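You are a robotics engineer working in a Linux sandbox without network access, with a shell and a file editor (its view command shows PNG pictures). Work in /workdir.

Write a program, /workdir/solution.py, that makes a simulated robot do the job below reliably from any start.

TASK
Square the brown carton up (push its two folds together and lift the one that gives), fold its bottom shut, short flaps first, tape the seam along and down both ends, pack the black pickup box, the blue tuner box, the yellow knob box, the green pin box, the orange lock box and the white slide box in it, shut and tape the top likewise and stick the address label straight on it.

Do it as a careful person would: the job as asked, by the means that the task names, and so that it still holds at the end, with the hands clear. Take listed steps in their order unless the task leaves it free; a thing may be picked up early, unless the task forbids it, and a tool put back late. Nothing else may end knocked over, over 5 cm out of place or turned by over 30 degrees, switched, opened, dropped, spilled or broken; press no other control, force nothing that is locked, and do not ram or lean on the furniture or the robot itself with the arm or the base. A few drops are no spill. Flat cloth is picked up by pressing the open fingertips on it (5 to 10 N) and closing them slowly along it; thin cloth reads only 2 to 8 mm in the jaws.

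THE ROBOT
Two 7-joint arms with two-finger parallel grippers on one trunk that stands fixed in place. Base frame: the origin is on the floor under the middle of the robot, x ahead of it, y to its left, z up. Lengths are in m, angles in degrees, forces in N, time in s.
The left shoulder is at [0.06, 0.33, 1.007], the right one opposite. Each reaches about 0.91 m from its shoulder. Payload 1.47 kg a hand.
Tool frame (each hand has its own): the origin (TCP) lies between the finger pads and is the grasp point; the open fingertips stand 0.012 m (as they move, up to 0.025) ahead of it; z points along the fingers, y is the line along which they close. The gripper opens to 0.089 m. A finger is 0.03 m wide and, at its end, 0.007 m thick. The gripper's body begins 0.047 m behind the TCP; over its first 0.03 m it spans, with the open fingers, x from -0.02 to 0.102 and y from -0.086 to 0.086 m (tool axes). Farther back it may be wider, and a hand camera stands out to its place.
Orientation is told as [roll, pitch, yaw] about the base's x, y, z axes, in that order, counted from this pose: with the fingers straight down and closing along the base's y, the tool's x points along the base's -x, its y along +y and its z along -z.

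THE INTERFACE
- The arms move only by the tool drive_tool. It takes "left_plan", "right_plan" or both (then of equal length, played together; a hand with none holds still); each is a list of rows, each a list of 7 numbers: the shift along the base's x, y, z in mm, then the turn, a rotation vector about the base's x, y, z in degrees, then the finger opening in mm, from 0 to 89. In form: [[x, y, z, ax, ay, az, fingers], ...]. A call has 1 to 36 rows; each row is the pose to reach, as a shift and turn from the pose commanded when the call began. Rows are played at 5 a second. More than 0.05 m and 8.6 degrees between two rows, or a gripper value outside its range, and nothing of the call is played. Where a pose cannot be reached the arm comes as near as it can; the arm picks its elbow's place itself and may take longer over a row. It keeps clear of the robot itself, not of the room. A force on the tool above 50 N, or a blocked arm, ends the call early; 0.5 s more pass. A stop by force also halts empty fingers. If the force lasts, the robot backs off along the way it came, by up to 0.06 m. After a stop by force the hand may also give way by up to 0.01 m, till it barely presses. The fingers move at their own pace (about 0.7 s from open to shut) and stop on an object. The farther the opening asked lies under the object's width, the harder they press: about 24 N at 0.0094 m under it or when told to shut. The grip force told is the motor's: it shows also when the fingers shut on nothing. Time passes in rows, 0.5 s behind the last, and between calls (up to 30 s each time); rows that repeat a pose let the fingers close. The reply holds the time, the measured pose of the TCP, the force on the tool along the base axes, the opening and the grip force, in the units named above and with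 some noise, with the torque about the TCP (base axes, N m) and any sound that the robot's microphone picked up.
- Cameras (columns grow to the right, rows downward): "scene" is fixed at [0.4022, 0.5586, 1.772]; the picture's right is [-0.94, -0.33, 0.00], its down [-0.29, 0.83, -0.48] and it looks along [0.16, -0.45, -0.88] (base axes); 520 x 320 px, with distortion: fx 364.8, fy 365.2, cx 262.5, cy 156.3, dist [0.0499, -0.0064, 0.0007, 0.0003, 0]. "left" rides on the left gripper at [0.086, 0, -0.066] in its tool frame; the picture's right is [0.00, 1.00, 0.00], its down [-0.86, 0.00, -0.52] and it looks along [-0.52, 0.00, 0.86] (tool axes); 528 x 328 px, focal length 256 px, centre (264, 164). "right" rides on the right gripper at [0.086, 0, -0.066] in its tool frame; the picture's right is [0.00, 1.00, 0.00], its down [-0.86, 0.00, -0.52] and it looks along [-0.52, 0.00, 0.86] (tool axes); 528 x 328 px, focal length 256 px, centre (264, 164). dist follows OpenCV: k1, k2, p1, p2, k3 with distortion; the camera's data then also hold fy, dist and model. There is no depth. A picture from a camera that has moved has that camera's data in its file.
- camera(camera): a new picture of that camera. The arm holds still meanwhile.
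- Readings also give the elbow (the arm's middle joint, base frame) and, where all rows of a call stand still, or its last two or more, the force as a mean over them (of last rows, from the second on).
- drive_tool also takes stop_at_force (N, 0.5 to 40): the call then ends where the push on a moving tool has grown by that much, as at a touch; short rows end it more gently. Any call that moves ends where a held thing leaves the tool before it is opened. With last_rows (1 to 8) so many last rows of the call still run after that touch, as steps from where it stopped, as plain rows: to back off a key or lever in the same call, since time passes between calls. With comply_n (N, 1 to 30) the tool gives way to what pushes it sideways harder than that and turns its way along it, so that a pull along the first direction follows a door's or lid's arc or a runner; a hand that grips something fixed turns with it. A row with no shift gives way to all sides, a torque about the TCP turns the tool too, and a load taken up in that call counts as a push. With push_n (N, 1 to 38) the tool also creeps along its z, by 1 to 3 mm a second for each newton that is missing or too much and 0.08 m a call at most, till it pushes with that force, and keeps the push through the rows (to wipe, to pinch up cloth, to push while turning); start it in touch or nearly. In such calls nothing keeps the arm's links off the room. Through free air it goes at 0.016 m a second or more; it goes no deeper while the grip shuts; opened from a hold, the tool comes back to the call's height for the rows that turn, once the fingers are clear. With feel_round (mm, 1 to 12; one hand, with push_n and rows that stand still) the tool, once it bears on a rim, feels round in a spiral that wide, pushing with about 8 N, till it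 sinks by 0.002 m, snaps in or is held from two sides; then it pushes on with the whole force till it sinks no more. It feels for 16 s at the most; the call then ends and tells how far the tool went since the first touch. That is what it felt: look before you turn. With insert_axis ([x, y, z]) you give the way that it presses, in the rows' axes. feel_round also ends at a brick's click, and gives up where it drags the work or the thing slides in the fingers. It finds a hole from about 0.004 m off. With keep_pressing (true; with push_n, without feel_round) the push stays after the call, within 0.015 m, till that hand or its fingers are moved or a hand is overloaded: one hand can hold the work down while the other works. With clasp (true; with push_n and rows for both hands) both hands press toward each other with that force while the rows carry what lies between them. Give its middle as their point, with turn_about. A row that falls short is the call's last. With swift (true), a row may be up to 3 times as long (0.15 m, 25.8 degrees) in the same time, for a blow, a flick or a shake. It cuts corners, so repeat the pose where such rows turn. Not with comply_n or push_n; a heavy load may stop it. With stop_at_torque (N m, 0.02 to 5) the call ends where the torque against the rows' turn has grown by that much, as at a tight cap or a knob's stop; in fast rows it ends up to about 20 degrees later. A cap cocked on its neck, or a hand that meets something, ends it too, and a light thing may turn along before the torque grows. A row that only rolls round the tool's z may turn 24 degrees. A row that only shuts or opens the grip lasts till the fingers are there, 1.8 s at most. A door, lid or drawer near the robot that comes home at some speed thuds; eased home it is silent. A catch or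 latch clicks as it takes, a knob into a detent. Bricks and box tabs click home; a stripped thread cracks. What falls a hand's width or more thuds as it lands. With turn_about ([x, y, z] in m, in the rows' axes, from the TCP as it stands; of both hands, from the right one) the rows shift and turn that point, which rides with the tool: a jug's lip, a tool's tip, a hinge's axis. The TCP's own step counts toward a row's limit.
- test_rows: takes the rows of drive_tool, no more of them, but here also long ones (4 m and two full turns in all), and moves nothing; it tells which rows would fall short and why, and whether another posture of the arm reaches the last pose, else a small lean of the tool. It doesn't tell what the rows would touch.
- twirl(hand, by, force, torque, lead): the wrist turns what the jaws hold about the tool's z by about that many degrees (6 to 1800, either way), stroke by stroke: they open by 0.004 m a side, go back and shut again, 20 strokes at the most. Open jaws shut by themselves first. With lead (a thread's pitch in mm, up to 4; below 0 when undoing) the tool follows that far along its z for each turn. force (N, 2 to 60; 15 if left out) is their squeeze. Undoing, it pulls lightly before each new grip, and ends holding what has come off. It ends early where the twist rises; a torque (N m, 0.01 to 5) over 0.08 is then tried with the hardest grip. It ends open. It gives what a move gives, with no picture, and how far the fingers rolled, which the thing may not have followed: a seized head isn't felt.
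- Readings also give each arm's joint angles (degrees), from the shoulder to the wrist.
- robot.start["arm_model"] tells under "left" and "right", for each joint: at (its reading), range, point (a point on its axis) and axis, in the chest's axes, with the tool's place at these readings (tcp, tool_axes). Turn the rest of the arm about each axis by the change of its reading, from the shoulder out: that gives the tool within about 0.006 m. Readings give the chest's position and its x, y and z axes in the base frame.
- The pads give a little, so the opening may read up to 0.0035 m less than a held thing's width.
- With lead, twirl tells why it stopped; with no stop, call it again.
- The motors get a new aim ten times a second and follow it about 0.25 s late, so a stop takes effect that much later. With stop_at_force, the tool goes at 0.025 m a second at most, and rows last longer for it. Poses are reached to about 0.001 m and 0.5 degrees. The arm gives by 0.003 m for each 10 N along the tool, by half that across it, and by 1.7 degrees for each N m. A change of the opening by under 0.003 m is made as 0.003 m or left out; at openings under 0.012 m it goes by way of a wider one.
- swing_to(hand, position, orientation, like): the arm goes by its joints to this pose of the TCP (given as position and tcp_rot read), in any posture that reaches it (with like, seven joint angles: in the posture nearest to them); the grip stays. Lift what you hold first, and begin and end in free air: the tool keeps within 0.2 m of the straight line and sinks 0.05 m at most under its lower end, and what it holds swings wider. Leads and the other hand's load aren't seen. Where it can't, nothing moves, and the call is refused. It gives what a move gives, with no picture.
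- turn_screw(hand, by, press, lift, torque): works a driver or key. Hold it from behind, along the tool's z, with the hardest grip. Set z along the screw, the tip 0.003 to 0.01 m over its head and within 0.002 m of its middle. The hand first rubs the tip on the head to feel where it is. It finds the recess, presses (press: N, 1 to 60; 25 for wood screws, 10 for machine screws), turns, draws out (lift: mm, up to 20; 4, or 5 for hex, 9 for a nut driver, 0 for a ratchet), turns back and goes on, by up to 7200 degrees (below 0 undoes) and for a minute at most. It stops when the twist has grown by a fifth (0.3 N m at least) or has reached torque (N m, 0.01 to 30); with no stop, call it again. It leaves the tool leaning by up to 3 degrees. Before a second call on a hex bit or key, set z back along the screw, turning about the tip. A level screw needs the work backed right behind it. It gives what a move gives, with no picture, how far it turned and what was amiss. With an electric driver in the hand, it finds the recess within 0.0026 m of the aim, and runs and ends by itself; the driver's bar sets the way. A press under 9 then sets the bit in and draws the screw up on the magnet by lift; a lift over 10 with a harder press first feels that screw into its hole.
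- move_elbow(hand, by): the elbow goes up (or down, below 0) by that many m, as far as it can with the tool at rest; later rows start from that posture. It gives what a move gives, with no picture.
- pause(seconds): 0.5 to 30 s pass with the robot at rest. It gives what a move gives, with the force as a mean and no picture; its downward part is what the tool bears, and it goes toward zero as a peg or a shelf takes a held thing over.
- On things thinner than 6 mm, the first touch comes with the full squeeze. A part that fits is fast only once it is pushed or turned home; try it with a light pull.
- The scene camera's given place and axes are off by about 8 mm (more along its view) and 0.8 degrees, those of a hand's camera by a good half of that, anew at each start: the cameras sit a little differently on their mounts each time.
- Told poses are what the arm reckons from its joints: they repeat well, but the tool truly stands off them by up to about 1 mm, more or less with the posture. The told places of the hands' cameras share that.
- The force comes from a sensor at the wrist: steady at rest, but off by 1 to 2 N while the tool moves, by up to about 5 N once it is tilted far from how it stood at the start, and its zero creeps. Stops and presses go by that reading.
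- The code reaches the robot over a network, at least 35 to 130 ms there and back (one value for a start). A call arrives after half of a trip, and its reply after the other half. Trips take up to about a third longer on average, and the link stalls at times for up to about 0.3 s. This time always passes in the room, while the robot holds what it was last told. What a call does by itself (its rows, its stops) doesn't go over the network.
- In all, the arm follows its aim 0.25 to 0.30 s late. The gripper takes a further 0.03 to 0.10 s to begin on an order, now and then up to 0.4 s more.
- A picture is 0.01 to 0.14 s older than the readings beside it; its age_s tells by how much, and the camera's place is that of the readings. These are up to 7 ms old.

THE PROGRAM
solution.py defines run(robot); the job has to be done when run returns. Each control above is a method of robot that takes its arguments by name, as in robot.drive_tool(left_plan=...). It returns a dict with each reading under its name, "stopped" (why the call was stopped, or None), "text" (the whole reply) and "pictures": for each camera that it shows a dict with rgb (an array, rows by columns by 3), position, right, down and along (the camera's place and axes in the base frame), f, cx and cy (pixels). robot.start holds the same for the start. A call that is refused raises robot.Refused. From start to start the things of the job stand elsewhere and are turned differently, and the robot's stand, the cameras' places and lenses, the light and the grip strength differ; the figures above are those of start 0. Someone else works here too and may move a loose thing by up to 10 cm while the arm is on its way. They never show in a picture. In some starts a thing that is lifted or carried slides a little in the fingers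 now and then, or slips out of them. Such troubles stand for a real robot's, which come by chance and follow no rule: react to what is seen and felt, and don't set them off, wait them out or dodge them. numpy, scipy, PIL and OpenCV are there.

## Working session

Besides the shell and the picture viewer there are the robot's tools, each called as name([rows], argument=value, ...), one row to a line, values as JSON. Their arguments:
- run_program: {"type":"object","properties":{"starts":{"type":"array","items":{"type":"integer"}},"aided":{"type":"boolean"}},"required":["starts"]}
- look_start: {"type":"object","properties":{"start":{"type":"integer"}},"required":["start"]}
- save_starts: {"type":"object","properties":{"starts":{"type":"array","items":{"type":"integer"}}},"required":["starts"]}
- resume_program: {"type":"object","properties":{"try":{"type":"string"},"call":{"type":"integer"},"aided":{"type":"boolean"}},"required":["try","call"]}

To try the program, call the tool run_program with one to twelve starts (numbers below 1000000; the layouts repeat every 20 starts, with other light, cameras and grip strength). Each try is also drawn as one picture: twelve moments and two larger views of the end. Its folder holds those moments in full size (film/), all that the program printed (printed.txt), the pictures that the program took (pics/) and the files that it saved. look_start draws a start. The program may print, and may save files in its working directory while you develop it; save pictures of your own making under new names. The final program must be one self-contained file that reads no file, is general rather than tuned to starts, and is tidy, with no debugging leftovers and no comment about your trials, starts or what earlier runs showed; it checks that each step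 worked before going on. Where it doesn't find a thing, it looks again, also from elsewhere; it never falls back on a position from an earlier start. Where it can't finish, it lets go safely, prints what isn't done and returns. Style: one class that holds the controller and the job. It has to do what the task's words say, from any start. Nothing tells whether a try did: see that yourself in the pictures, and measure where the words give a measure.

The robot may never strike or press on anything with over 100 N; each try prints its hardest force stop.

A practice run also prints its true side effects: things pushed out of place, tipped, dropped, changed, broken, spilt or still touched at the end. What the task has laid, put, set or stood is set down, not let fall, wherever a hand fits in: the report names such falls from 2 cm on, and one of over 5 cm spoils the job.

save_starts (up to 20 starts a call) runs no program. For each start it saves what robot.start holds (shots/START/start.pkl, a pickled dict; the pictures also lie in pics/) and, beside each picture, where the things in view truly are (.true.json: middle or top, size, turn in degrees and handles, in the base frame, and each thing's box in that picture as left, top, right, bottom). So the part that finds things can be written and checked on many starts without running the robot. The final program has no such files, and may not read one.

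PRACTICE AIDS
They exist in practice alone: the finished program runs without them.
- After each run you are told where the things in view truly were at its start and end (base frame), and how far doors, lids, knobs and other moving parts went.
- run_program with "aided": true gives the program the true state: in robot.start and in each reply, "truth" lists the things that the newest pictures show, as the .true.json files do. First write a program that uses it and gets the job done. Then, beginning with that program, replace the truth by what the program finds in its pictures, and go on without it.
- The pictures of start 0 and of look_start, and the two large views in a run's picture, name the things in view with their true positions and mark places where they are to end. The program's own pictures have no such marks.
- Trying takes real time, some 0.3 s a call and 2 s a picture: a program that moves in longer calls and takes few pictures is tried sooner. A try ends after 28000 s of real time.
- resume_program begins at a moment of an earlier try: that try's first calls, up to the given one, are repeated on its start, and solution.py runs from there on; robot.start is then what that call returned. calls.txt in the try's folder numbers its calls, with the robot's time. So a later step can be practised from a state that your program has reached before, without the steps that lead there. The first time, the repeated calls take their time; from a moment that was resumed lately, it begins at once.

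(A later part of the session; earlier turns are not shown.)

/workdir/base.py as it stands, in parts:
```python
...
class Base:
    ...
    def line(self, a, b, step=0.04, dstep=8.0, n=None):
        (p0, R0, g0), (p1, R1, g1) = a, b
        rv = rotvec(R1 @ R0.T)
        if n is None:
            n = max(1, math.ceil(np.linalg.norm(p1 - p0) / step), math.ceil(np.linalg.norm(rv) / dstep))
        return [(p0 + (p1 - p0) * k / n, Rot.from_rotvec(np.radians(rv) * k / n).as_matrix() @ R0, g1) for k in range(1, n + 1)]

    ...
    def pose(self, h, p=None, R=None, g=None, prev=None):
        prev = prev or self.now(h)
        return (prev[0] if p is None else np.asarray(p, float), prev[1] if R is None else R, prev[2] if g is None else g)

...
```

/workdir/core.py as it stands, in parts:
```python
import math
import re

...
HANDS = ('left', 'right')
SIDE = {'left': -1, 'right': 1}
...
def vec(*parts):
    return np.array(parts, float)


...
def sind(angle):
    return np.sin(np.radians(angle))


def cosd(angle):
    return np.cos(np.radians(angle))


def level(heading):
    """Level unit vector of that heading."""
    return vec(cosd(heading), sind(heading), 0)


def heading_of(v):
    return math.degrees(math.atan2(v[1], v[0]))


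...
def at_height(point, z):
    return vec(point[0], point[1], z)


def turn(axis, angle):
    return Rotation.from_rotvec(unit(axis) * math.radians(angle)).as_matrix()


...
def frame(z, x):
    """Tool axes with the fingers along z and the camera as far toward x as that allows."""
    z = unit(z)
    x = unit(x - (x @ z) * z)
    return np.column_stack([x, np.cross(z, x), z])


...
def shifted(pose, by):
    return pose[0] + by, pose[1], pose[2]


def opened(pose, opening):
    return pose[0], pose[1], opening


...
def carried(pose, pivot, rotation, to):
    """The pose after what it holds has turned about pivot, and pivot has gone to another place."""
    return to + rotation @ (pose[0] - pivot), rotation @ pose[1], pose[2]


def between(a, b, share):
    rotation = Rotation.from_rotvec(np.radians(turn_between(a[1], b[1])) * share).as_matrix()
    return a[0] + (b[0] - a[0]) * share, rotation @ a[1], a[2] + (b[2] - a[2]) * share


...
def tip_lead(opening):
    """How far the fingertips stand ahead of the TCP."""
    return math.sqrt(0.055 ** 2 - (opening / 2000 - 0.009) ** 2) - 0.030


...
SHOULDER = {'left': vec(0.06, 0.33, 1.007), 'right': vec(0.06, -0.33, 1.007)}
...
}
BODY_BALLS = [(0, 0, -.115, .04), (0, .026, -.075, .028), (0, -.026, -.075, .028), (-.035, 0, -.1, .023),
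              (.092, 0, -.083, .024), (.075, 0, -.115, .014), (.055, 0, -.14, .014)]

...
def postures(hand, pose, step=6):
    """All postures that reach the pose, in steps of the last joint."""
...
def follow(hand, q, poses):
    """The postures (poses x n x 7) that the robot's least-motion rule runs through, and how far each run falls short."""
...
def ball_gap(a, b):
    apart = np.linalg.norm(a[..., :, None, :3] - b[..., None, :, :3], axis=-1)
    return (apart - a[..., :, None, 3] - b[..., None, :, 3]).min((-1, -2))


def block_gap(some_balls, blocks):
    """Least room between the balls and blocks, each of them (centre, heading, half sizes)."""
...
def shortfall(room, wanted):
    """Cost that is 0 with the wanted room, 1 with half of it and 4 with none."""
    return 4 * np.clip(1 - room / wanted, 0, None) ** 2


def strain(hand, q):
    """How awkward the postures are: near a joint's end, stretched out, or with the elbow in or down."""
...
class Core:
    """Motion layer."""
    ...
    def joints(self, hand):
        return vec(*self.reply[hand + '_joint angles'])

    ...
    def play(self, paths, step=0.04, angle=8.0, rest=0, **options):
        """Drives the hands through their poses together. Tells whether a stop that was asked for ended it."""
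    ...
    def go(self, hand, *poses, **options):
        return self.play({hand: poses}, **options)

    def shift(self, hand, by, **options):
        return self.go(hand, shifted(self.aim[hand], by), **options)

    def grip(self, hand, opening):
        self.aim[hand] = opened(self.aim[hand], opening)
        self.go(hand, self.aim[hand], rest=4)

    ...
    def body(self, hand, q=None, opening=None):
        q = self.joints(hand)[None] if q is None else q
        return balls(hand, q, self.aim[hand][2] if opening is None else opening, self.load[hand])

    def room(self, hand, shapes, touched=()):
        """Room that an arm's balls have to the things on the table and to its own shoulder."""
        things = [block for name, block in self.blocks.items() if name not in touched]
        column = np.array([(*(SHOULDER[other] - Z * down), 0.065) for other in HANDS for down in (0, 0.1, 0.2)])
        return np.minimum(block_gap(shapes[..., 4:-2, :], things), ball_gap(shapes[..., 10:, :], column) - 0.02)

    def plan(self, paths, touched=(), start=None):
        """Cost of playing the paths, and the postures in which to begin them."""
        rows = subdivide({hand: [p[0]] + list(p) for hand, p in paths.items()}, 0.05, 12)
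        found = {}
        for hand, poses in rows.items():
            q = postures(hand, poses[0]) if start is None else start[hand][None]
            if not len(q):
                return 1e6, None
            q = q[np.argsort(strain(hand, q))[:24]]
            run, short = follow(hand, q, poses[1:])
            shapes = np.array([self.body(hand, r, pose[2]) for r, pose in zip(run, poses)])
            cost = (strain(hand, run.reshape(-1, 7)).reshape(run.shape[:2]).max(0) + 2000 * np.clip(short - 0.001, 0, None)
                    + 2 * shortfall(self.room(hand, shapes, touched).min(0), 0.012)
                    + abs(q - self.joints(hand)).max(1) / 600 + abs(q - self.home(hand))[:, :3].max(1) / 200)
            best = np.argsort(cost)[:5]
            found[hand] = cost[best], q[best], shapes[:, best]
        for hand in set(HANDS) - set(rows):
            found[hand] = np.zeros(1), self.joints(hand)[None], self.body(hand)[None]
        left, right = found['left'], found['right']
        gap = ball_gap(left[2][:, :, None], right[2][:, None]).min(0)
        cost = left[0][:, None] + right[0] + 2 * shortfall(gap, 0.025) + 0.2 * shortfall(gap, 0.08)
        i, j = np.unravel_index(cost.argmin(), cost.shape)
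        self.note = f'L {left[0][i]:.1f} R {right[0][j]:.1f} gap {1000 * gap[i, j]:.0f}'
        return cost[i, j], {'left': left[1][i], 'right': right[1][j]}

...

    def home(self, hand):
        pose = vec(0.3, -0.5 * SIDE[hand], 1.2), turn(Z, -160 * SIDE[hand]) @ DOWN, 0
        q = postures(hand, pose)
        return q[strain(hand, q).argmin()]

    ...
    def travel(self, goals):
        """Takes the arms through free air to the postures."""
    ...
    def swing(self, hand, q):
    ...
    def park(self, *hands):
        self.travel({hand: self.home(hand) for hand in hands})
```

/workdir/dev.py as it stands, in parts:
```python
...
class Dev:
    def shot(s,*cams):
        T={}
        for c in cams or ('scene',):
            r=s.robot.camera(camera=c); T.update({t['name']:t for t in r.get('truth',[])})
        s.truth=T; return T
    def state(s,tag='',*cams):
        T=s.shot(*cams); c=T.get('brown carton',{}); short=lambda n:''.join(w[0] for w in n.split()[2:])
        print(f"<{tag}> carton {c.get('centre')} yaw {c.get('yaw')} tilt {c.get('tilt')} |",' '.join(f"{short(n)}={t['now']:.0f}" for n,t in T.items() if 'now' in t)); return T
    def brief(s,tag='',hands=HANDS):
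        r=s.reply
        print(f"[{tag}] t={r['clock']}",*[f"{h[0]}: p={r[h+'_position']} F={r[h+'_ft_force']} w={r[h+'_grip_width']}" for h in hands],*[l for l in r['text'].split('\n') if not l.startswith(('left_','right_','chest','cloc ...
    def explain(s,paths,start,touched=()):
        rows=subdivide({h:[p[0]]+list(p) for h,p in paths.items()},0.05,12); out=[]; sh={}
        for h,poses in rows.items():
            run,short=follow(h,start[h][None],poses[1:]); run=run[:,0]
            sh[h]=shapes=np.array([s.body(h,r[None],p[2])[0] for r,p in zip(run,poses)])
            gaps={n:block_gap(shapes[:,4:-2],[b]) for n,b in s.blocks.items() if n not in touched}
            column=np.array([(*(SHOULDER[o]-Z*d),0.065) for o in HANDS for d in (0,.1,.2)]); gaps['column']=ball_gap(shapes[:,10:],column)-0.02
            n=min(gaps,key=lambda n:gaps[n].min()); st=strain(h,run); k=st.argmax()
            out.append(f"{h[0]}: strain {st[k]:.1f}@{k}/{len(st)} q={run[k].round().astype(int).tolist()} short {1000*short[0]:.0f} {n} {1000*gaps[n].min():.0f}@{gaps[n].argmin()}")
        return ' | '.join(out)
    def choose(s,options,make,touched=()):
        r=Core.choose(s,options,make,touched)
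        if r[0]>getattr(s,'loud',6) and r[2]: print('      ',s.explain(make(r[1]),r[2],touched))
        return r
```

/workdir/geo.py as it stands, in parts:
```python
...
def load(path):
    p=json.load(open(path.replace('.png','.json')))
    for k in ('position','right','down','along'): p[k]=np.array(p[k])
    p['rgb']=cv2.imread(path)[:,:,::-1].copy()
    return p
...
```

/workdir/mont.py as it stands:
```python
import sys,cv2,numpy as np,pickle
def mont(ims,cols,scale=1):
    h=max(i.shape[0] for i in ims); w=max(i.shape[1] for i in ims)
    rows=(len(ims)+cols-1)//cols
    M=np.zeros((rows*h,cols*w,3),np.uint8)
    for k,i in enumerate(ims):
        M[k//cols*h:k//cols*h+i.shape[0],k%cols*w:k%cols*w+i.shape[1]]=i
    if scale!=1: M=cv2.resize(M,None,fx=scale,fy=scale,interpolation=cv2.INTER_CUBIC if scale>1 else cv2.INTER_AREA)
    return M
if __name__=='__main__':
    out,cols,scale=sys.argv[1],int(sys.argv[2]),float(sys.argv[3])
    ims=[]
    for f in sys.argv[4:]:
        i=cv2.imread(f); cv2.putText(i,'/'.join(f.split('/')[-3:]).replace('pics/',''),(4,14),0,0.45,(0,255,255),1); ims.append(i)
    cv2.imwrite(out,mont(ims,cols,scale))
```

```bash
cd /workdir && python3 - <<'E'
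s=open('core.py').read()
a=s.index("    def plan(self"); b=s.index("    def home(self")
s=s[:a]+'''    def rate(self, hand, path, touched, start=None):
        """The best few ways in which the arm can play the path, each as cost, first posture and balls on the way."""
        poses = [path[0]] + [between(a, b, share) for a, b in zip(path, path[1:]) for share in (0.5, 1)]
        q = postures(hand, poses[0]) if start is None else start[None]
        if not len(q):
            return []
        q = q[np.argsort(strain(hand, q))[:60:2]]
        run, short = follow(hand, q, poses[1:])
        shapes = np.array([self.body(hand, r, pose[2]) for r, pose in zip(run, poses)])
        cost = (strain(hand, run.reshape(-1, 7)).reshape(run.shape[:2]).max(0) + 2000 * np.clip(short - 0.001, 0, None)
                + 2 * shortfall(self.room(hand, shapes, touched).min(0), 0.012)
                + abs(q - self.joints(hand)).max(1) / 600 + abs(q - self.home(hand))[:, :3].max(1) / 300)
        return [(cost[k], q[k], shapes[:, k]) for k in np.argsort(cost)[:6:2]]

    def choose(self, path, options, touched=()):
        """Cost, option and first posture for each hand in options, such that path(hand, option) suits the arms best.

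        Earlier options are preferred. A hand without options stays where it is."""
        found = {}
        for hand in HANDS:
            found[hand] = [] if hand in options else [(0, None, None, self.body(hand))]
            for rank, option in enumerate(options.get(hand, ())):
                found[hand] += [(cost + 0.1 * rank, option, q, shapes)
                                for cost, q, shapes in self.rate(hand, path(hand, option), touched)]
            found[hand] = sorted(found[hand], key=lambda way: way[0])[:14]
        best = 1e6, None, None
        for left in found['left']:
            for right in found['right']:
                if left[0] + right[0] < best[0]:
                    gap = ball_gap(left[3], right[3]).min()
                    cost = left[0] + right[0] + 2 * shortfall(gap, 0.03) + 0.2 * shortfall(gap, 0.08)
                    if cost < best[0]:
                        ways = {'left': left, 'right': right}
                        best = cost, {hand: ways[hand][1] for hand in options}, {hand: ways[hand][2] for hand in options}
                        self.note = f'L {left[0]:.1f} R {right[0]:.1f} gap {1000 * gap:.0f}'
        return best

    def enter(self, path, options, touched=()):
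        """Chooses among the options and brings the hands to the first poses of their paths."""
        cost, chosen, starts = self.choose(path, options, touched)
        if cost > 40:
            raise RuntimeError('the arms cannot reach the work')
        self.travel(starts)
        self.play({hand: path(hand, option)[:1] for hand, option in chosen.items()}, rest=3)
        return chosen

'''+s[b:]
s=s.replace('''    def home(self, hand):
        pose''','''    @staticmethod
    @functools.cache
    def home(hand):
        pose''').replace("import math\n","import functools\nimport math\n")
open('core.py','w').write(s)
s=open('dev.py').read()
a=s.index("    def explain")
s=s[:a]+'''    def explain(s,paths,start,touched=()):
        out=[]
        for h,p in paths.items():
            poses=[p[0]]+[between(a,b,k) for a,b in zip(p,p[1:]) for k in (.5,1)]
            run,short=follow(h,start[h][None],poses[1:]); run=run[:,0]
            shapes=np.array([s.body(h,r[None],p[2])[0] for r,p in zip(run,poses)])
            gaps={n:block_gap(shapes[:,4:-2],[b]) for n,b in s.blocks.items() if n not in touched}
            column=np.array([(*(SHOULDER[o]-Z*d),0.065) for o in HANDS for d in (0,.1,.2)]); gaps['column']=ball_gap(shapes[:,10:],column)-0.02
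            n=min(gaps,key=lambda n:gaps[n].min()); st=strain(h,run); k=st.argmax()
            out.append(f"{h[0]}: strain {st[k]:.1f}@{k/2}/{len(p)} q={run[k].round().astype(int).tolist()} short {1000*short[0]:.0f} {n} {1000*gaps[n].min():.0f}@{gaps[n].argmin()/2}")
        return ' | '.join(out)
    loud=7; quiet=False
    def choose(s,path,options,touched=()):
        import inspect
        r=Core.choose(s,path,options,touched)
        who=[f.function for f in inspect.stack()[1:4] if f.function not in('enter','choose')][0]
        if not s.quiet or r[0]>s.loud: print(f"   {who}: {r[1] and [tuple(np.round(v,3).tolist()) if np.ndim(v) else v for v in r[1].values()]} cost {r[0]:.1f} {getattr(s,'note','')}")
        if r[0]>s.loud and r[2]: print('      ',s.explain({h:path(h,o) for h,o in r[1].items()},r[2],touched))
        return r
import json,glob
def layout(n):
    T={}
    for f in sorted(glob.glob(f'/workdir/shots/{n}/**/*.true.json',recursive=True)):
        d=json.load(open(f)); d=d if isinstance(d,list) else d.get('things',d)
        T.update({t['name']:t for t in d})
    return T
'''
open('dev.py','w').write(s)
E
python3 - <<'E'
import sys; sys.path.insert(0,'/workdir')
from dev import *
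T=layout(14)
for n in T:
    if 'flap' not in n and 'wall' not in n: print(n,{k:v for k,v in T[n].items() if k not in('name','box')})
for k in range(20):
    T=layout(k); print(k,[n for n in ['brown carton','red tape gun','address label','black pickup box','blue tuner box','yellow knob box','green pin box','orange lock box','white slide box'] if n not in T],end='; ')
E
```

```text
brown carton {'centre': [0.464, -0.237, 0.852], 'size': [0.21, 0.091, 0.004], 'yaw': -79.0, 'tilt': 0, 'foot_top_z': [0.85, 0.853]}
black pickup box {'centre': [0.36, -0.028, 0.866], 'size': [0.08, 0.045, 0.032], 'yaw': -79.0, 'tilt': 0, 'foot_top_z': [0.85, 0.882]}
brown carton inside {'top': [0.425, -0.244, 0.923], 'size': [0.198, 0.128], 'yaw': -79.0}
blue tuner box {'centre': [0.362, 0.112, 0.865], 'size': [0.075, 0.045, 0.03], 'yaw': -70.0, 'tilt': 0, 'foot_top_z': [0.85, 0.88]}
yellow knob box {'centre': [0.375, 0.217, 0.863], 'size': [0.052, 0.042, 0.026], 'yaw': 93.0, 'tilt': 0, 'foot_top_z': [0.85, 0.876]}
green pin box {'centre': [0.451, 0.009, 0.861], 'size': [0.052, 0.036, 0.022], 'yaw': 152.0, 'tilt': 0, 'foot_top_z': [0.85, 0.872]}
orange lock box {'centre': [0.543, 0.042, 0.863], 'size': [0.05, 0.04, 0.026], 'yaw': -96.0, 'tilt': 0, 'foot_top_z': [0.85, 0.876]}
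white slide box {'centre': [0.478, 0.148, 0.865], 'size': [0.068, 0.03, 0.03], 'yaw': 162.0, 'tilt': 0, 'foot_top_z': [0.85, 0.88]}
address label {'centre': [0.62, -0.111, 0.932], 'size': [0.076, 0.06, 0.0], 'yaw': -90.0, 'tilt': 0, 'foot_top_z': [0.931, 0.932]}
0 ['red tape gun']; 1 ['red tape gun']; 2 ['red tape gun']; 3 ['red tape gun']; 4 ['red tape gun']; 5 ['red tape gun']; 6 ['red tape gun']; 7 ['red tape gun']; 8 ['red tape gun']; 9 ['red tape gun']; 10 ['red tape gun']; 11 ['red tape gun']; 12 ['red tape gun']; 13 ['red tape gun']; 14 ['red tape gun']; 15 ['red tape gun']; 16 ['red tape gun']; 17 ['red tape gun']; 18 ['red tape gun']; 19 ['red tape gun']; 
```

```bash
cd /workdir
python3 - <<'E'
import sys; sys.path.insert(0,'/workdir')
from dev import *
import matplotlib
E
python3 - <<'E'
import sys; sys.path.insert(0,'/workdir')
from dev import *
from mont import mont
ims=[]
for k in range(20):
    T=layout(k); L=vec(*T['address label']['centre'])
    im=np.full((330,250,3),255,np.uint8); px=lambda p:(int((p[0]-0.25)*330),int((0.42-p[1])*330*0.9))
    px=lambda p:(int((p[0]-0.22)*300),int((0.45-p[1])*300))
    def rect(c,hd,hx,hy,col,th=1):
        u=level(hd); a=np.cross(Z,u); cv2.polylines(im,[np.array([px(vec(*c)+u*i*hx+a*j*hy) for i,j in((1,1),(1,-1),(-1,-1),(-1,1))])],True,col,th)
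    for n,col in (('black pickup box',(0,0,0)),('blue tuner box',(255,0,0)),('yellow knob box',(0,200,200)),('green pin box',(0,160,0)),('orange lock box',(0,120,255)),('white slide box',(160,160,160))):
        t=T[n]; rect(t['centre'],t['yaw'],t['size'][0]/2,t['size'][1]/2,col,2)
    t=T['brown carton']; rect(vec(*t['centre'])+level(t['yaw'])*0.07,t['yaw'],.175,.116,(40,80,140))
    rect(L,-90,.038,.03,(0,0,255)); rect(L+vec(.053,0,0),0,.06,.05,(90,90,90)); rect(L+vec(-.12,-.46,0),0,.155,.06,(0,0,200))
    rect(L+vec(-.18,-.13,0),-45,.109,.073,(255,0,255))
    cv2.line(im,px(L+vec(-.32,1,0)),px(L+vec(-.32,-1,0)),(0,0,0))
    for h in HANDS: cv2.circle(im,px(SHOULDER[h]),int(.71*300),(200,200,0) if h=='left' else (0,200,0))
    cv2.putText(im,str(k),(220,20),0,.6,(0,0,0),1); cv2.rectangle(im,(0,0),(249,329),(0,0,0)); ims.append(im)
cv2.imwrite('v/m.png',mont(ims,7))
E
```

```text
Traceback (most recent call last):
  File "<stdin>", line 3, in <module>
ModuleNotFoundError: No module named 'matplotlib'
```

View /workdir/v/m.png

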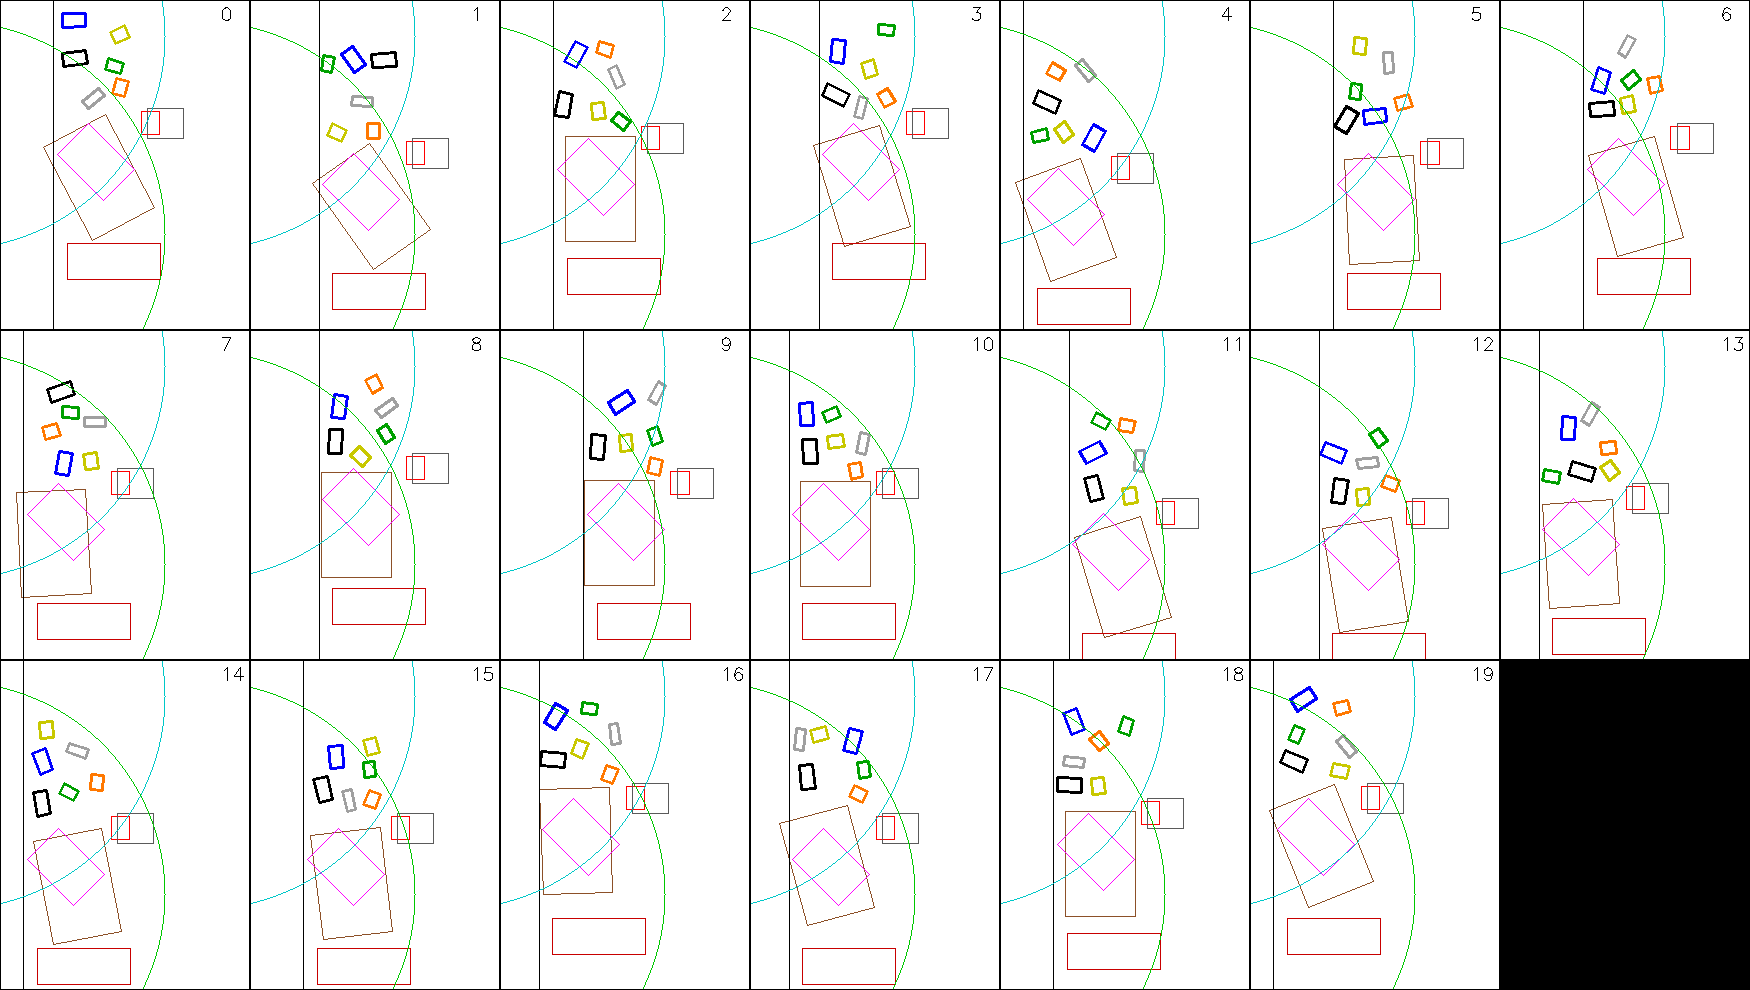

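```bash
cd /workdir && sed -i 's/inspect.stack()\[1:4\]/inspect.stack(0)[1:7]/' dev.py && sed -i 's/inspect.stack()\[1\]/inspect.stack(0)[1]/' dry.py && time OMP_NUM_THREADS=1 python3 dry.py -45 -0.18 -0.14 -45 2>&1 | tail -24
```

```text
   squar stand stand short long_ take_ tape_ put_g lay_o set_u long_ short long_ take_ tape_
 0     2     1     3   999     1     1     7     1   445     1     1     5     2     1     6  
 1     2     1     5   999     1     0     6     0   439     1     1   999     1     0     7  !!
 2     3     1     4   999     1     0     6     0   409     1     1     3     2     0     5  
 3    15     1     5   999     1     1     9     1   483     1     1   999     1     1     8 lacks 
 4     2    13     2     1     2     0    14     1     2     1     2     1     2     0    10  !!
 5     1     5     5   999     1     0    57     0   451     1     1   999     1     0     7  
 6     2     1     5   999     1     0    13     1   449     1     1   999     1     0    12  !!
 7     5     2     2     1     2     1    13     1     3     1     2     1     2     1     6  
 8     9     1     5   999     1     0     9     0   464     1     1   999     1     0     9  
 9     1     6     5   999     1     0    57     0   451     1     1   999     1     0     7  
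10     1     1     3     1     1     0    33     0   186     1     2     1     2     0     6  !!
11    27     2     3   999     1     0     8     1   417     1     1   999     1     0    14  
12    18     1     3   999     1     0     8     1   417     1     1   999     1     0    14  
13     2     1     3     4     1     0     6     1   104     1     2     1     2     0    25  !!
14     3     2     2     1     2     0    14     1     2     1     2     1     2     0    10  !!
15     2     1     3   999     1     0     5     0   370     1     1   999     2     0     9  
16     5     1     4     1     1     1    17     1   306     1     2     1     2     1     6  !!
17     2     1     3     4     1     0     6     1   104     1     2     1     2     0    25  !!
18     4     1     3   999     1     0     7     0   410     1     1     5     2     0     7  
19     3     1     2     1     2     1     6     1     4     1     2     1     2     1     6  
real	0m32.380s
user	0m58.267s
sys	0m0.295s
```

```bash
cd /workdir && export OMP_NUM_THREADS=1; python3 dry.py -65 -0.20 -0.14 -80 > /tmp/a.txt; python3 dry.py -85 -0.21 -0.14 -85 > /tmp/b.txt; paste <(cut -c1-92 /tmp/a.txt) <(cut -c1-92 /tmp/b.txt) | sed 's/   */ /g' | column -t
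```

```text
bash: column: command not found
```

```bash
cd /workdir && sed -i "s/\[:5\]:>5}/[:3]:>3}/; s/{min(v,999):5.0f}/{min(v,99):3.0f}/" dry.py; f(){ awk '{for(i=1;i<=16;i++) printf "%3s ", (NR==1? substr($(i-1),1,3):($i>99?99:$i)); print ""}' $1; }; paste <(f /tmp/a.txt) <(f /tmp/b.txt)
```

```text
    squ sta sta sho lon tak tap put lay set lon sho lon tak tap 	    squ sta sta sho lon tak tap put lay set lon sho lon tak tap 
  0   2   1   3   1   1   1   5   1   3   1   2   1   2   1   5 	  0   2   1   2   1   1   1  29   1   1   2   1   1   2   1  14 
  1   2   1   2  99   1   0   7   1  65   1   1   1   2   0   6 	  1   2   1   2   1  99   0  64   0   3   1   1   1  99   0  34 
  2   3   1   4   1   1   0   7   0   3   1   2   1   2   0   6 	  2   3   1   4   1   1   0  12   0   2   1   1   1   2   0   7 
  3  15   1   3   2   1   1   8   1  27   1   1   1   2   1   8 	  3  15   1   3   1   1   1  75   1   2   2   1   1   2   1  43 
  4   2  13   2   1   2   0   7   1   3   1   2   1   4   0   6 	  4   2  13   2   1   2   0   4   0   2   1   2   1   4   0   6 
  5   1  11   2  99   5   0  17   1  99   1   1  99   2   0  10 	  5   1  96   2  99   0  99   0  99   8  99   1  99   0  89  !! 
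  6   2   1   2  99   1   0   9   1  99   1   1  99   1   0   7 	  6   2  23   2   1  99   0  89   0  99   1   8   1  99   0  44 
  7   5   2   2   1   2   1   8   1   3   1   2   1   4   1   5 	  7   5   2   2   1   2   1   4   1   3   1   2   1   2   1   3 
  8   9   1   3   6   1   0   6   1  84   1   1   1   2   0   7 	  8   9   3   3   1   8   0  26   1   3   1   1   1   4   0  39 
  9   1  13   2  99   5   0  17   1  99   1   1  99   2   0  10 	  9   1  76   1  99   0  99   0  99   5  99   1  99   0  89  !! 
 10   1   1   3   1   2   0   6   0   3   1   2   1   2   0   4 	 10   1   1   3   1   1   0   3   0   2   1   2   1   2   0   3 
 11  27   2   2  99  99   1  28   1  99   1   2   1   3   1  11 	 11  27  99  99  99   0  99   0  99   1  99   1  99   1  34  !! 
 12  18   2   2  99  99   1  28   1  99   1   2   1   3   1  11 	 12  18  99  31  99   1  99   0  99   2  99   1  99   1  34  !! 
 13   2   1   3   1   2   0   5   0   3   1   2   1   2   0   5 	 13   2   1   3   1   2   0   5   0   3   1   2   1   2   0   4 
 14   3   1   2   1   2   0   7   1   3   1   2   1   4   0   6 	 14   3   1   2   1   2   0   4   0   2   1   2   1   4   0   6 
 15   2   1   2   1   1   0   5   1   3   1   2   1   2   0   6 	 15   2   1   2   1  99   0  30   0   3   1   2   1   5   0  30 
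 16   5   1   4   1   1   1   6   1   2   1   2   1   2   1   5 	 16   5   1   4   1   1   1   3   1   2   1   2   1   2   1   3 
 17   2   1   3   1   2   0   5   0   3   1   2   1   2   0   5 	 17   2   1   2   1   2   0   5   0   3   1   2   1   2   0   4 
 18   4   1   3   1   1   0   7   0   3   1   2   1   2   0   5 	 18   4   1   3   1   1   0  21   0   2   1   2   1   2   0   6 
 19   3   1   2   1   2   1  10   1   3   1   2   1   3   1   5 	 19   3   2   2   1   2   1   3   1   4   1   2   1   2   1   3 
```

```bash
cd /workdir && export OMP_NUM_THREADS=1; python3 - <<'E' | cut -c1-260
import dry
for n,hd,off in ((11,-55,(-.21,-.11)),(9,-60,(-.22,-.12)),(4,-75,(-.18,-.14)),(3,-70,(-.2,-.14))):
    print(n,dry.one((n,hd,off,hd))[2])
E
```

```text
11    square_up: [(-0.02, 24.0), (0, 0)] cost 26.5 L 1.0 R 25.5 gap 134
       l: strain 0.2@7.0/8 q=[56, 44, -5, 75, -22, 48, -9] short 1 black 11@5.0 | r: strain 0.0@5.0/8 q=[-30, 24, 30, 82, -12, 78, -107] short 0 gun -9@1.0
   fold_short_flaps: None cost 1000000.0 L 0.0 R 0.5 gap 18
   FAIL the arms cannot reach the work
   lay_on_side: [(45, 30), (35, 20)] cost 427.0 L 2.8 R 423.1 gap 22
       l: strain 2.0@3.0/11 q=[-56, -68, 89, 102, 45, 38, 146] short 0 black 21@9.0 | r: strain 44.1@5.5/11 q=[13, 78, 7, 3, -35, 148, 52] short 190 table 64@5.5
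   FAIL the arms cannot reach the work
   <lambda>: [(-0.02, 45.0, 1.0)] cost 15.4 L 12.2 R 0.0 gap 13
       l: strain 0.4@1.0/9 q=[49, 46, 36, 82, -124, 81, 29] short 0 column -2@0.0
   fold_short_flaps: [(20, 1), (20, 1)] cost 6.5 L 0.4 R 6.1 gap 53
       l: strain 0.0@0.5/5 q=[21, 19, 33, 92, -11, 52, 0] short 0 table 83@4.0 | r: strain 3.6@0.0/5 q=[-21, 48, 28, 33, -5, 114, 54] short 2 table 83@4.0
   !! right short 2 mm, joint room 36
   tape_seam: [(30.0, 0.7, 0.5), 55] cost 6.7 L 0.6 R 5.7 gap 29
       l: strain 0.1@2.5/11 q=[5, 45, 61, 87, -52, 44, 23] short 1 black 81@6.0 | r: strain 4.3@10.0/11 q=[-27, -98, 78, 147, 67, 39, 134] short 1 black 39@9.5

9    stand_up: [(-0.045, 40.0, 1.0)] cost 6.5 L 6.5 R 0.0 gap 219
       l: strain 5.9@1.0/9 q=[17, 36, 40, 113, -167, 56, 60] short 1 table 31@1.0
   fold_short_flaps: None cost 1000000.0 L 0.0 R 0.5 gap 18
   FAIL the arms cannot reach the work
   lay_on_side: [(35, 30), (70, 20)] cost 415.5 L 1.7 R 413.9 gap 128
       l: strain 0.7@8.0/11 q=[-140, -47, 144, 77, 81, 96, 127] short 1 yellow 25@9.0 | r: strain 23.8@9.5/11 q=[4, 73, 29, 15, -28, 128, 85] short 195 table 23@9.5
   FAIL the arms cannot reach the work
   fold_short_flaps: None cost 1000000.0 L 0.4 R 0.6 gap 42
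   FAIL the arms cannot reach the work

4    stand_up: [(-0.045, 50.0, 1.0)] cost 12.5 L 9.8 R 0.0 gap 14
       l: strain 0.5@1.0/9 q=[46, 39, 39, 109, -135, 80, 46] short 0 column -1@0.0
   tape_seam: [(30.0, 0.7, 0.5), 60] cost 6.4 L 1.2 R 4.9 gap 28
       l: strain 0.1@0.0/11 q=[-14, 36, 88, 91, -36, 58, 0] short 1 feeder 118@6.0 | r: strain 4.4@0.0/11 q=[84, -83, -38, 117, -68, 88, -162] short 1 table 108@1.0
   travel lacks 5 mm
   <lambda>: [(0, -40, 1)] cost 12.3 L 0.0 R 12.3 gap 520
       r: strain 11.2@6.0/9 q=[112, -44, -87, 92, 175, -66, -96] short 0 gun 70@2.0

3    square_up: [(-0.02, 0.0), (0, 0)] cost 15.2 L 1.3 R 13.9 gap 123
       l: strain 0.3@5.0/8 q=[-51, 59, 72, 132, -62, 5, -14] short 1 black 9@4.0 | r: strain 0.0@1.0/8 q=[-35, 34, 43, 95, -26, 61, -92] short 0 gun -4@1.0
   tape_seam: [(30.0, 0.7, 0.5), 60] cost 8.4 L 1.6 R 6.5 gap 28
       l: strain 0.8@1.0/11 q=[-33, 71, 107, 100, -69, 72, 2] short 1 feeder 121@9.0 | r: strain 5.8@0.0/11 q=[-87, 40, 114, 102, -45, 52, -168] short 1 black 93@10.0
   travel lacks 40 mm
   lay_on_side: [(45, 30), (70, 20)] cost 247.3 L 1.1 R 246.2 gap 171
       l: strain 0.4@2.0/11 q=[-46, -20, 83, 143, 4, -10, 139] short 1 white 23@9.0 | r: strain 18.2@9.5/11 q=[3, 67, -5, 18, 19, 125, 80] short 114 gun 44@7.0
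   FAIL the arms cannot reach the work
```

```bash
cd /workdir && python3 - <<'E'
s=open('job.py').read()
s=s.replace("""            tilt = np.interp(angle, [35, 85], [2, 52])
""","""            tilt, lift = np.interp(angle, [35, 85], [2, 52]), np.interp(angle, [45, 85], [0, 0.012])
""").replace("offset, 0.0015 + 0.05 * squeeze)","offset, 0.0015 + 0.05 * squeeze + lift)").replace("math.asin(0.03 * (sind(tilt) - sind(2)) / 0.21)) if angle > 2 else 0","math.asin((0.03 * (sind(tilt) - sind(2)) + lift) / 0.21)) if angle > 2 else 0")
s=s.replace("[(-0.045, slant, 1) for slant in (30, 40, 20, 50)]","[(-0.045, slant, 1) for slant in (30, 40, 20, 50)] + [(-0.03, 60, 1)]")
s=s.replace("""            tilt, camera = option
            inward = -SIDE[hand] * self.along
            axes = frame(sind(tilt) * inward - cosd(tilt) * Z, camera * self.along)""","""            tilt, lean, camera = option
            inward = -SIDE[hand] * self.along
            axes = frame(sind(tilt) * inward + sind(lean) * self.across - Z, camera * self.along)""")
s=s.replace("point = self.middle - HALF_LENGTH * inward + SHORT_HINGE * Z + np","point = self.on_carton(0, 0.001 * lean, SHORT_HINGE) - HALF_LENGTH * inward + np")
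s=s.replace("""{'left': [(20, 1), (20, -1), (27, 1), (27, -1)], 'right': [(20, 1), (20, -1)]}""","""{'left': [(tilt, lean, camera) for tilt, lean in ((21, 0), (30, 0), (30, 12)) for camera in (1, -1)],
                                   'right': [(tilt, lean, 1) for tilt, lean in ((21, 0), (10, 0), (0, 0), (0, 12))]}""")
s=s.replace("for swing in (55, 45, 70, 35)]","for swing in (55, 70, 40, 85, 100)]")
s=s.replace("[(0.05, tilt, camera) for camera in (1, -1) for tilt in (20, 30, 10, 0)]","[(0.05, tilt, camera) for camera in (1, -1) for tilt in (20, 30, 10, 0, -10)]")
open('job.py','w').write(s)
s=open('core.py').read()
s=s.replace("(-.035, 0, -.1, .023),","(-.035, 0, -.1, .023),\n              (-.047, 0, -.085, .012),").replace("(.012),\n              (.092",".012), (.092")
s=s.replace("""0.065) for other in HANDS""","""0.055) for other in HANDS""")
open('core.py','w').write(s)
s=open('dev.py').read().replace("0.065)","0.055)"); open('dev.py','w').write(s)
s=open('dry.py').read()
s=s.replace("    def pinch(s,h)","""    fast=True
    def travel(s,goals):
        if not s.fast: return Job.travel(s,goals)
        for h,q in goals.items(): s.swing(h,q)
    def pinch(s,h)""")
open('dry.py','w').write(s)
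E
cat > /tmp/scan.py <<'E'
import sys; sys.path.insert(0,'/workdir')
import dry,json
from multiprocessing import Pool
jobs=eval(sys.argv[1])
with Pool() as p: R=p.map(dry.one,[(n,hd,(ox,oy),-90) for n,hd,ox,oy in jobs])
print(' '*24,' '.join(f"{c[0].replace('fold_','').replace('bend_','')[:3]:>3}" for c in R[0][1]))
for j,(n,c,o) in zip(jobs,R): print(f'{str(j):24}',' '.join(f'{min(v,99):3.0f}' for _,v in c))
E
OMP_NUM_THREADS=1 python3 /tmp/scan.py "[(n,hd,ox,oy) for n in (11,9) for hd in (-45,-55,-65) for ox,oy in ((-.2,-.14),(-.23,-.14),(-.2,-.11),(-.23,-.11))]"
```

```text
                         squ sta sta sho lon tak tap put lay set lon sho lon tak tap
(11, -45, -0.2, -0.14)    26   1   3   1   1   0  11   1  14   2   1   2   1   0  15
(11, -45, -0.23, -0.14)   26   1   2   1   1   0  18   1  14   1   1   1   1   0  25
(11, -45, -0.2, -0.11)    26   1   2   1   1   0  14   1  12   1   1   2   1   0  16
(11, -45, -0.23, -0.11)   26   1   2   1   1   0   9   1  13   1   1   1   2   0  15
(11, -55, -0.2, -0.14)    26   2   3   1   1   0   6   1  14   2   1   1   2   0   7
(11, -55, -0.23, -0.14)   26   1   2   2   1   0   5   1   9   1   2   1   2   1   7
(11, -55, -0.2, -0.11)    26   1   2   1   1   0   5   1  10   1   1   1   2   1   6
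(11, -55, -0.23, -0.11)   26   1   2   1   1   0  15   1   8   1   2   1   2   1  10
(11, -65, -0.2, -0.14)    26   2   3   1  99   1  28   1  11   1   2   1   3   1  12
(11, -65, -0.23, -0.14)   26   1   2   1   1   0  21   1   6   1   2   1   2   1   8
(11, -65, -0.2, -0.11)    26   1   2   1   2   1   7   1   6   1   2   1   2   1   9
(11, -65, -0.23, -0.11)   26   1   2   1   1   1  15   1   6   1   2   1   2   1   8
(9, -45, -0.2, -0.14)      1   6   5  99   1   0  22   1  14   1   1   2   1   0  17
(9, -45, -0.23, -0.14)     1   1   5   2   1   0   7   1  10   1   1   2   1   0   7
(9, -45, -0.2, -0.11)      1   2   7  99   1   0   6   1  10   1   1   2   1   0   8
(9, -45, -0.23, -0.11)     1   1   5   2   1   0  19   1  13   1   1   2   1   0   5
(9, -55, -0.2, -0.14)      1   6   4   1   1   0   7   1  10   1   1   2   1   0   7
(9, -55, -0.23, -0.14)     1   6   2   2   1   0   5   1  10   1   1   2   2   1   5
(9, -55, -0.2, -0.11)      1   6   4   2   1   0   6   1   7   1   1   2   1   0   5
(9, -55, -0.23, -0.11)     1   1   3   2   1   0   5   1   9   1   1   1   2   1   5
(9, -65, -0.2, -0.14)      1  13   2   1   5   0  17   1   7   1   1   2   2   1  10
(9, -65, -0.23, -0.14)     1   6   2   1   1   0   8   1   4   1   1   1   2   1   6
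(9, -65, -0.2, -0.11)      1   7   2   1   1   1   9   1   4   1   1   1   2   0   8
(9, -65, -0.23, -0.11)     1   2   3   1   1   0   7   1   3   1   1   1   2   1   6
```

```bash
cd /workdir && python3 - <<'E'
s=open('core.py').read()
s=s.replace("q = q[np.argsort(strain(hand, q))[:60:2]]","q = q[np.argsort(strain(hand, q))[:50 if len(path) < 8 else 120:2]]")
open('core.py','w').write(s)
s=open('dry.py').read()
s=s.replace("    s.work_place=(at_height(L+vec(*off,0),0),hd)","    if hd==0: hd=np.interp(L[0],[.62,.8],[-72,-57]); off=(np.interp(L[0],[.62,.82],[-.17,-.225]),off[1])\n    s.work_place=(at_height(L+vec(*off,0),0),hd)")
open('dry.py','w').write(s)
E
time OMP_NUM_THREADS=1 python3 dry.py 0 -0.18 -0.135 -90 9 11 4 | cut -c1-230
```

```text
   squ sta sta sho lon tak tap put lay set lon sho lon tak tap
 0   2   1   3   1   1   1   7   1   3   2   2   1   2   1   5  
 1   2   1   3   1   1   0   7   1   6   1   2   1   2   0   8  !!
 2   1   1   4   1   1   0   8   0   3   1   2   1   2   0   4  
 3  15   1   3   1   1   1   7   1   3   1   1   1   2   1   7  
 4   2   2   3   1   2   0   7   1   3   1   2   1   3   0   4  
 5   1   5   2   2   1   0   5   1   8   1   1   1   2   1   5  
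 6   1   1   3   2   1   0   7   1   7   2   1   1   2   1   6  !!
 7   4   2   2   1   2   1  10   1   2   1   2   1   2   1   4  !!
 8   1   1   3   1   1   0   7   0   4   1   1   1   2   0   6  
 9   1   6   2   2   1   0   5   1   8   1   1   1   2   1   5  
10   1   1   3   1   2   0   7   1   3   1   2   1   2   0   4  
11  26   1   2   1   1   0   5   1   9   1   2   1   2   1   8  !!
12  13   1   2   1   1   0   5   1   9   1   2   1   2   1   8  !!
13   1   1   3   1   2   0   6   0   4   1   2   1   2   0   4  
14   3   1   2   1   2   0   7   1   3   1   2   1   3   0   4  
15   1   1   3   1   1   0   6   1   4   1   2   1   2   0   6  
16   1   1   4   1   1   1   6   1   2   1   2   1   2   1   5  
17   1   1   3   1   2   0   6   0   4   1   2   1   2   0   4  
18   1   1   3   1   1   0   8   0   4   1   2   1   2   0   5  
19   2   1   3   1   1   1   4   1   3   2   2   1   2   1   4  
9    stand_up: [(-0.045, 40.0, 1.0)] cost 6.5 L 6.5 R 0.0 gap 210
       l: strain 5.9@1.0/9 q=[17, 36, 40, 113, -167, 56, 60] short 1 table 31@1.0
   lay_on_side: [(85, 30), (85, 30)] cost 7.7 L 6.8 R 0.9 gap 182
       l: strain 4.0@2.0/11 q=[-52, -98, 94, 121, 37, 10, 154] short 2 table 34@2.0 | r: strain 0.2@4.0/11 q=[-58, 15, 44, 114, 70, 57, -12] short 0 gun 36@2.0

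11    square_up: [(-0.02, 24.0), (0, 0)] cost 26.4 L 1.0 R 25.5 gap 134
       l: strain 0.2@7.0/8 q=[57, 44, -6, 75, -21, 48, -10] short 1 black 14@4.0 | r: strain 0.0@5.0/8 q=[-31, 24, 30, 80, -12, 78, -107] short 0 gun -9@1.0
   !! left short 2 mm, joint room 23
   lay_on_side: [(85, 30), (85, 30)] cost 8.6 L 7.7 R 0.9 gap 100
       l: strain 5.4@2.0/11 q=[126, 101, -91, 105, 32, 23, 161] short 2 table 52@2.0 | r: strain 0.2@2.0/11 q=[89, -54, -109, 114, 45, 55, -30] short 0 gun 36@1.5
   <lambda>: [(0, 20, 1)] cost 7.7 L 0.0 R 7.7 gap 254
       r: strain 6.3@2.0/9 q=[-55, -100, 100, 151, 161, 8, 32] short 1 table 30@2.0
   tape_seam: [(40.0, 0.7, 0.5), 55] cost 7.7 L 0.9 R 6.1 gap 24
       l: strain 0.0@1.0/11 q=[22, 32, 32, 95, -22, 18, 3] short 1 feeder 80@7.5 | r: strain 5.0@10.0/11 q=[-32, -100, 77, 145, 66, 42, 136] short 1 table 40@1.0

4    tape_seam: [(40.0, 0.7, 0.5), 55] cost 7.1 L 1.1 R 5.2 gap 24
       l: strain 0.0@0.0/11 q=[-27, 30, 92, 104, -31, 39, 0] short 1 feeder 118@6.0 | r: strain 4.3@0.0/11 q=[-76, 55, 130, 83, 118, -83, 12] short 1 column 108@10.0
   <lambda>: [(0, 20, 1)] cost 9.3 L 0.0 R 9.3 gap 282
       r: strain 6.6@7.0/9 q=[17, 32, 12, 64, 154, -89, -79] short 2 column 52@0.0

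real	0m33.154s
user	0m59.791s
sys	0m0.292s
```

```bash
cd /workdir && cat >> job.py <<'E'

    # ------------------------------------------------------------ packing

    def box_grasp(self, name, side, tilt, offset):
        """The pose that holds the box, with the camera on one or the other side of it."""
        centre, heading, half = self.blocks[name]
        span = BOXES[name][1]
        camera = side * level(heading + 90 * (1 - span))
        axes, width = frame(sind(tilt) * camera - cosd(tilt) * Z, camera), 2000 * half[span]
        return centre + offset * camera + (half[2] - 0.014) * Z - axes[:, 2] * tip_lead(width), axes, width

    def packing_path(self, name, side):
        size, span, slot, floor, offset, tilt = BOXES[name]
        centre = self.blocks[name][0]
        grasp = self.box_grasp(name, side, tilt, offset)
        rotation = turn(Z, heading_of(self.across) - heading_of(grasp[1][:, 0]))
        place = carried(grasp, centre, rotation, at_height(self.on_carton(*slot, 0), centre[2] + floor))
        start, end = shifted(grasp, 0.185 * Z), shifted(place, (0.185 - floor) * Z)
        wide = min(89, grasp[2] + 18)
        return [opened(shifted(grasp, 0.07 * Z), wide), opened(grasp, wide), shifted(grasp, 0.07 * Z),
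                *[between(start, end, share) for share in (0.25, 0.5, 0.75, 1)], place]

    def pack(self, name):
        def path(hand, side):
            return self.packing_path(name, side)

        costs = {hand: self.choose(path, {hand: [1, -1]}, [name, 'carton'])[0] for hand in HANDS}
        hand = min(costs, key=costs.get)
        poses = path(hand, self.enter(path, {hand: [1, -1]}, [name, 'carton'])[hand])
        width = poses[-1][2]
        self.go(hand, poses[1], step=0.02)
        self.grip(hand, width - 10)
        self.brief('grip', [hand])
        poses = [opened(pose, width - 10) for pose in poses]
        self.go(hand, *poses[2:-1], step=0.03)
        self.shot(hand)
        self.go(hand, shifted(poses[-1], 0.012 * Z), step=0.02)
        self.brief('in', [hand])
        self.go(hand, shifted(poses[-1], -0.008 * Z), step=0.003, stop_at_force=3)
        print('   off', (1000 * (self.aim[hand][0] - poses[-1][0])).round(1))
        self.grip(hand, width + 7)
        self.brief('open', [hand])
        self.shift(hand, 0.16 * Z, step=0.02)
        del self.blocks[name]
E
cat > solution.py <<'E'
import sys; sys.path.insert(0,'/workdir')
from job import *
from dev import Dev,layout
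class J(Dev,Job): pass
def run(robot):
    s=J(robot); T=layout(14); L=vec(*T['address label']['centre'])
    for b in BOXES:
        t=[T[k] for k in T if k.startswith(b+' ')][0]; s.blocks[b]=(vec(*t['centre']),t['yaw'],vec(*t['size'])/2)
    s.blocks['feeder']=(at_height(L+vec(.04,0,0),.891),0,vec(.07,.05,.042)); s.blocks['gun']=(vec(.508,-.581,.879),-4,vec(.155,.06,.029))
    s.work_place=(vec(.45,-.255,0),-72)
    s.place_carton(vec(0.4465,-0.311,0.923),-53,(OUTER[0],OPEN,OUTER[1]))
    s.play({h:[shifted(s.aim[h],.12*Z)] for h in HANDS}); s.park(*HANDS)
    s.set_upright(); s.brief('upright')
    def where():
        T=s.state('','left','right','scene'); print([(n[13:],T[n].get('centre')) for n in T if 'wall' in n]); return T
    where()
    s.bend_long_flaps(10,-85,-30,8); where()
E
```

```text
(no output)
```

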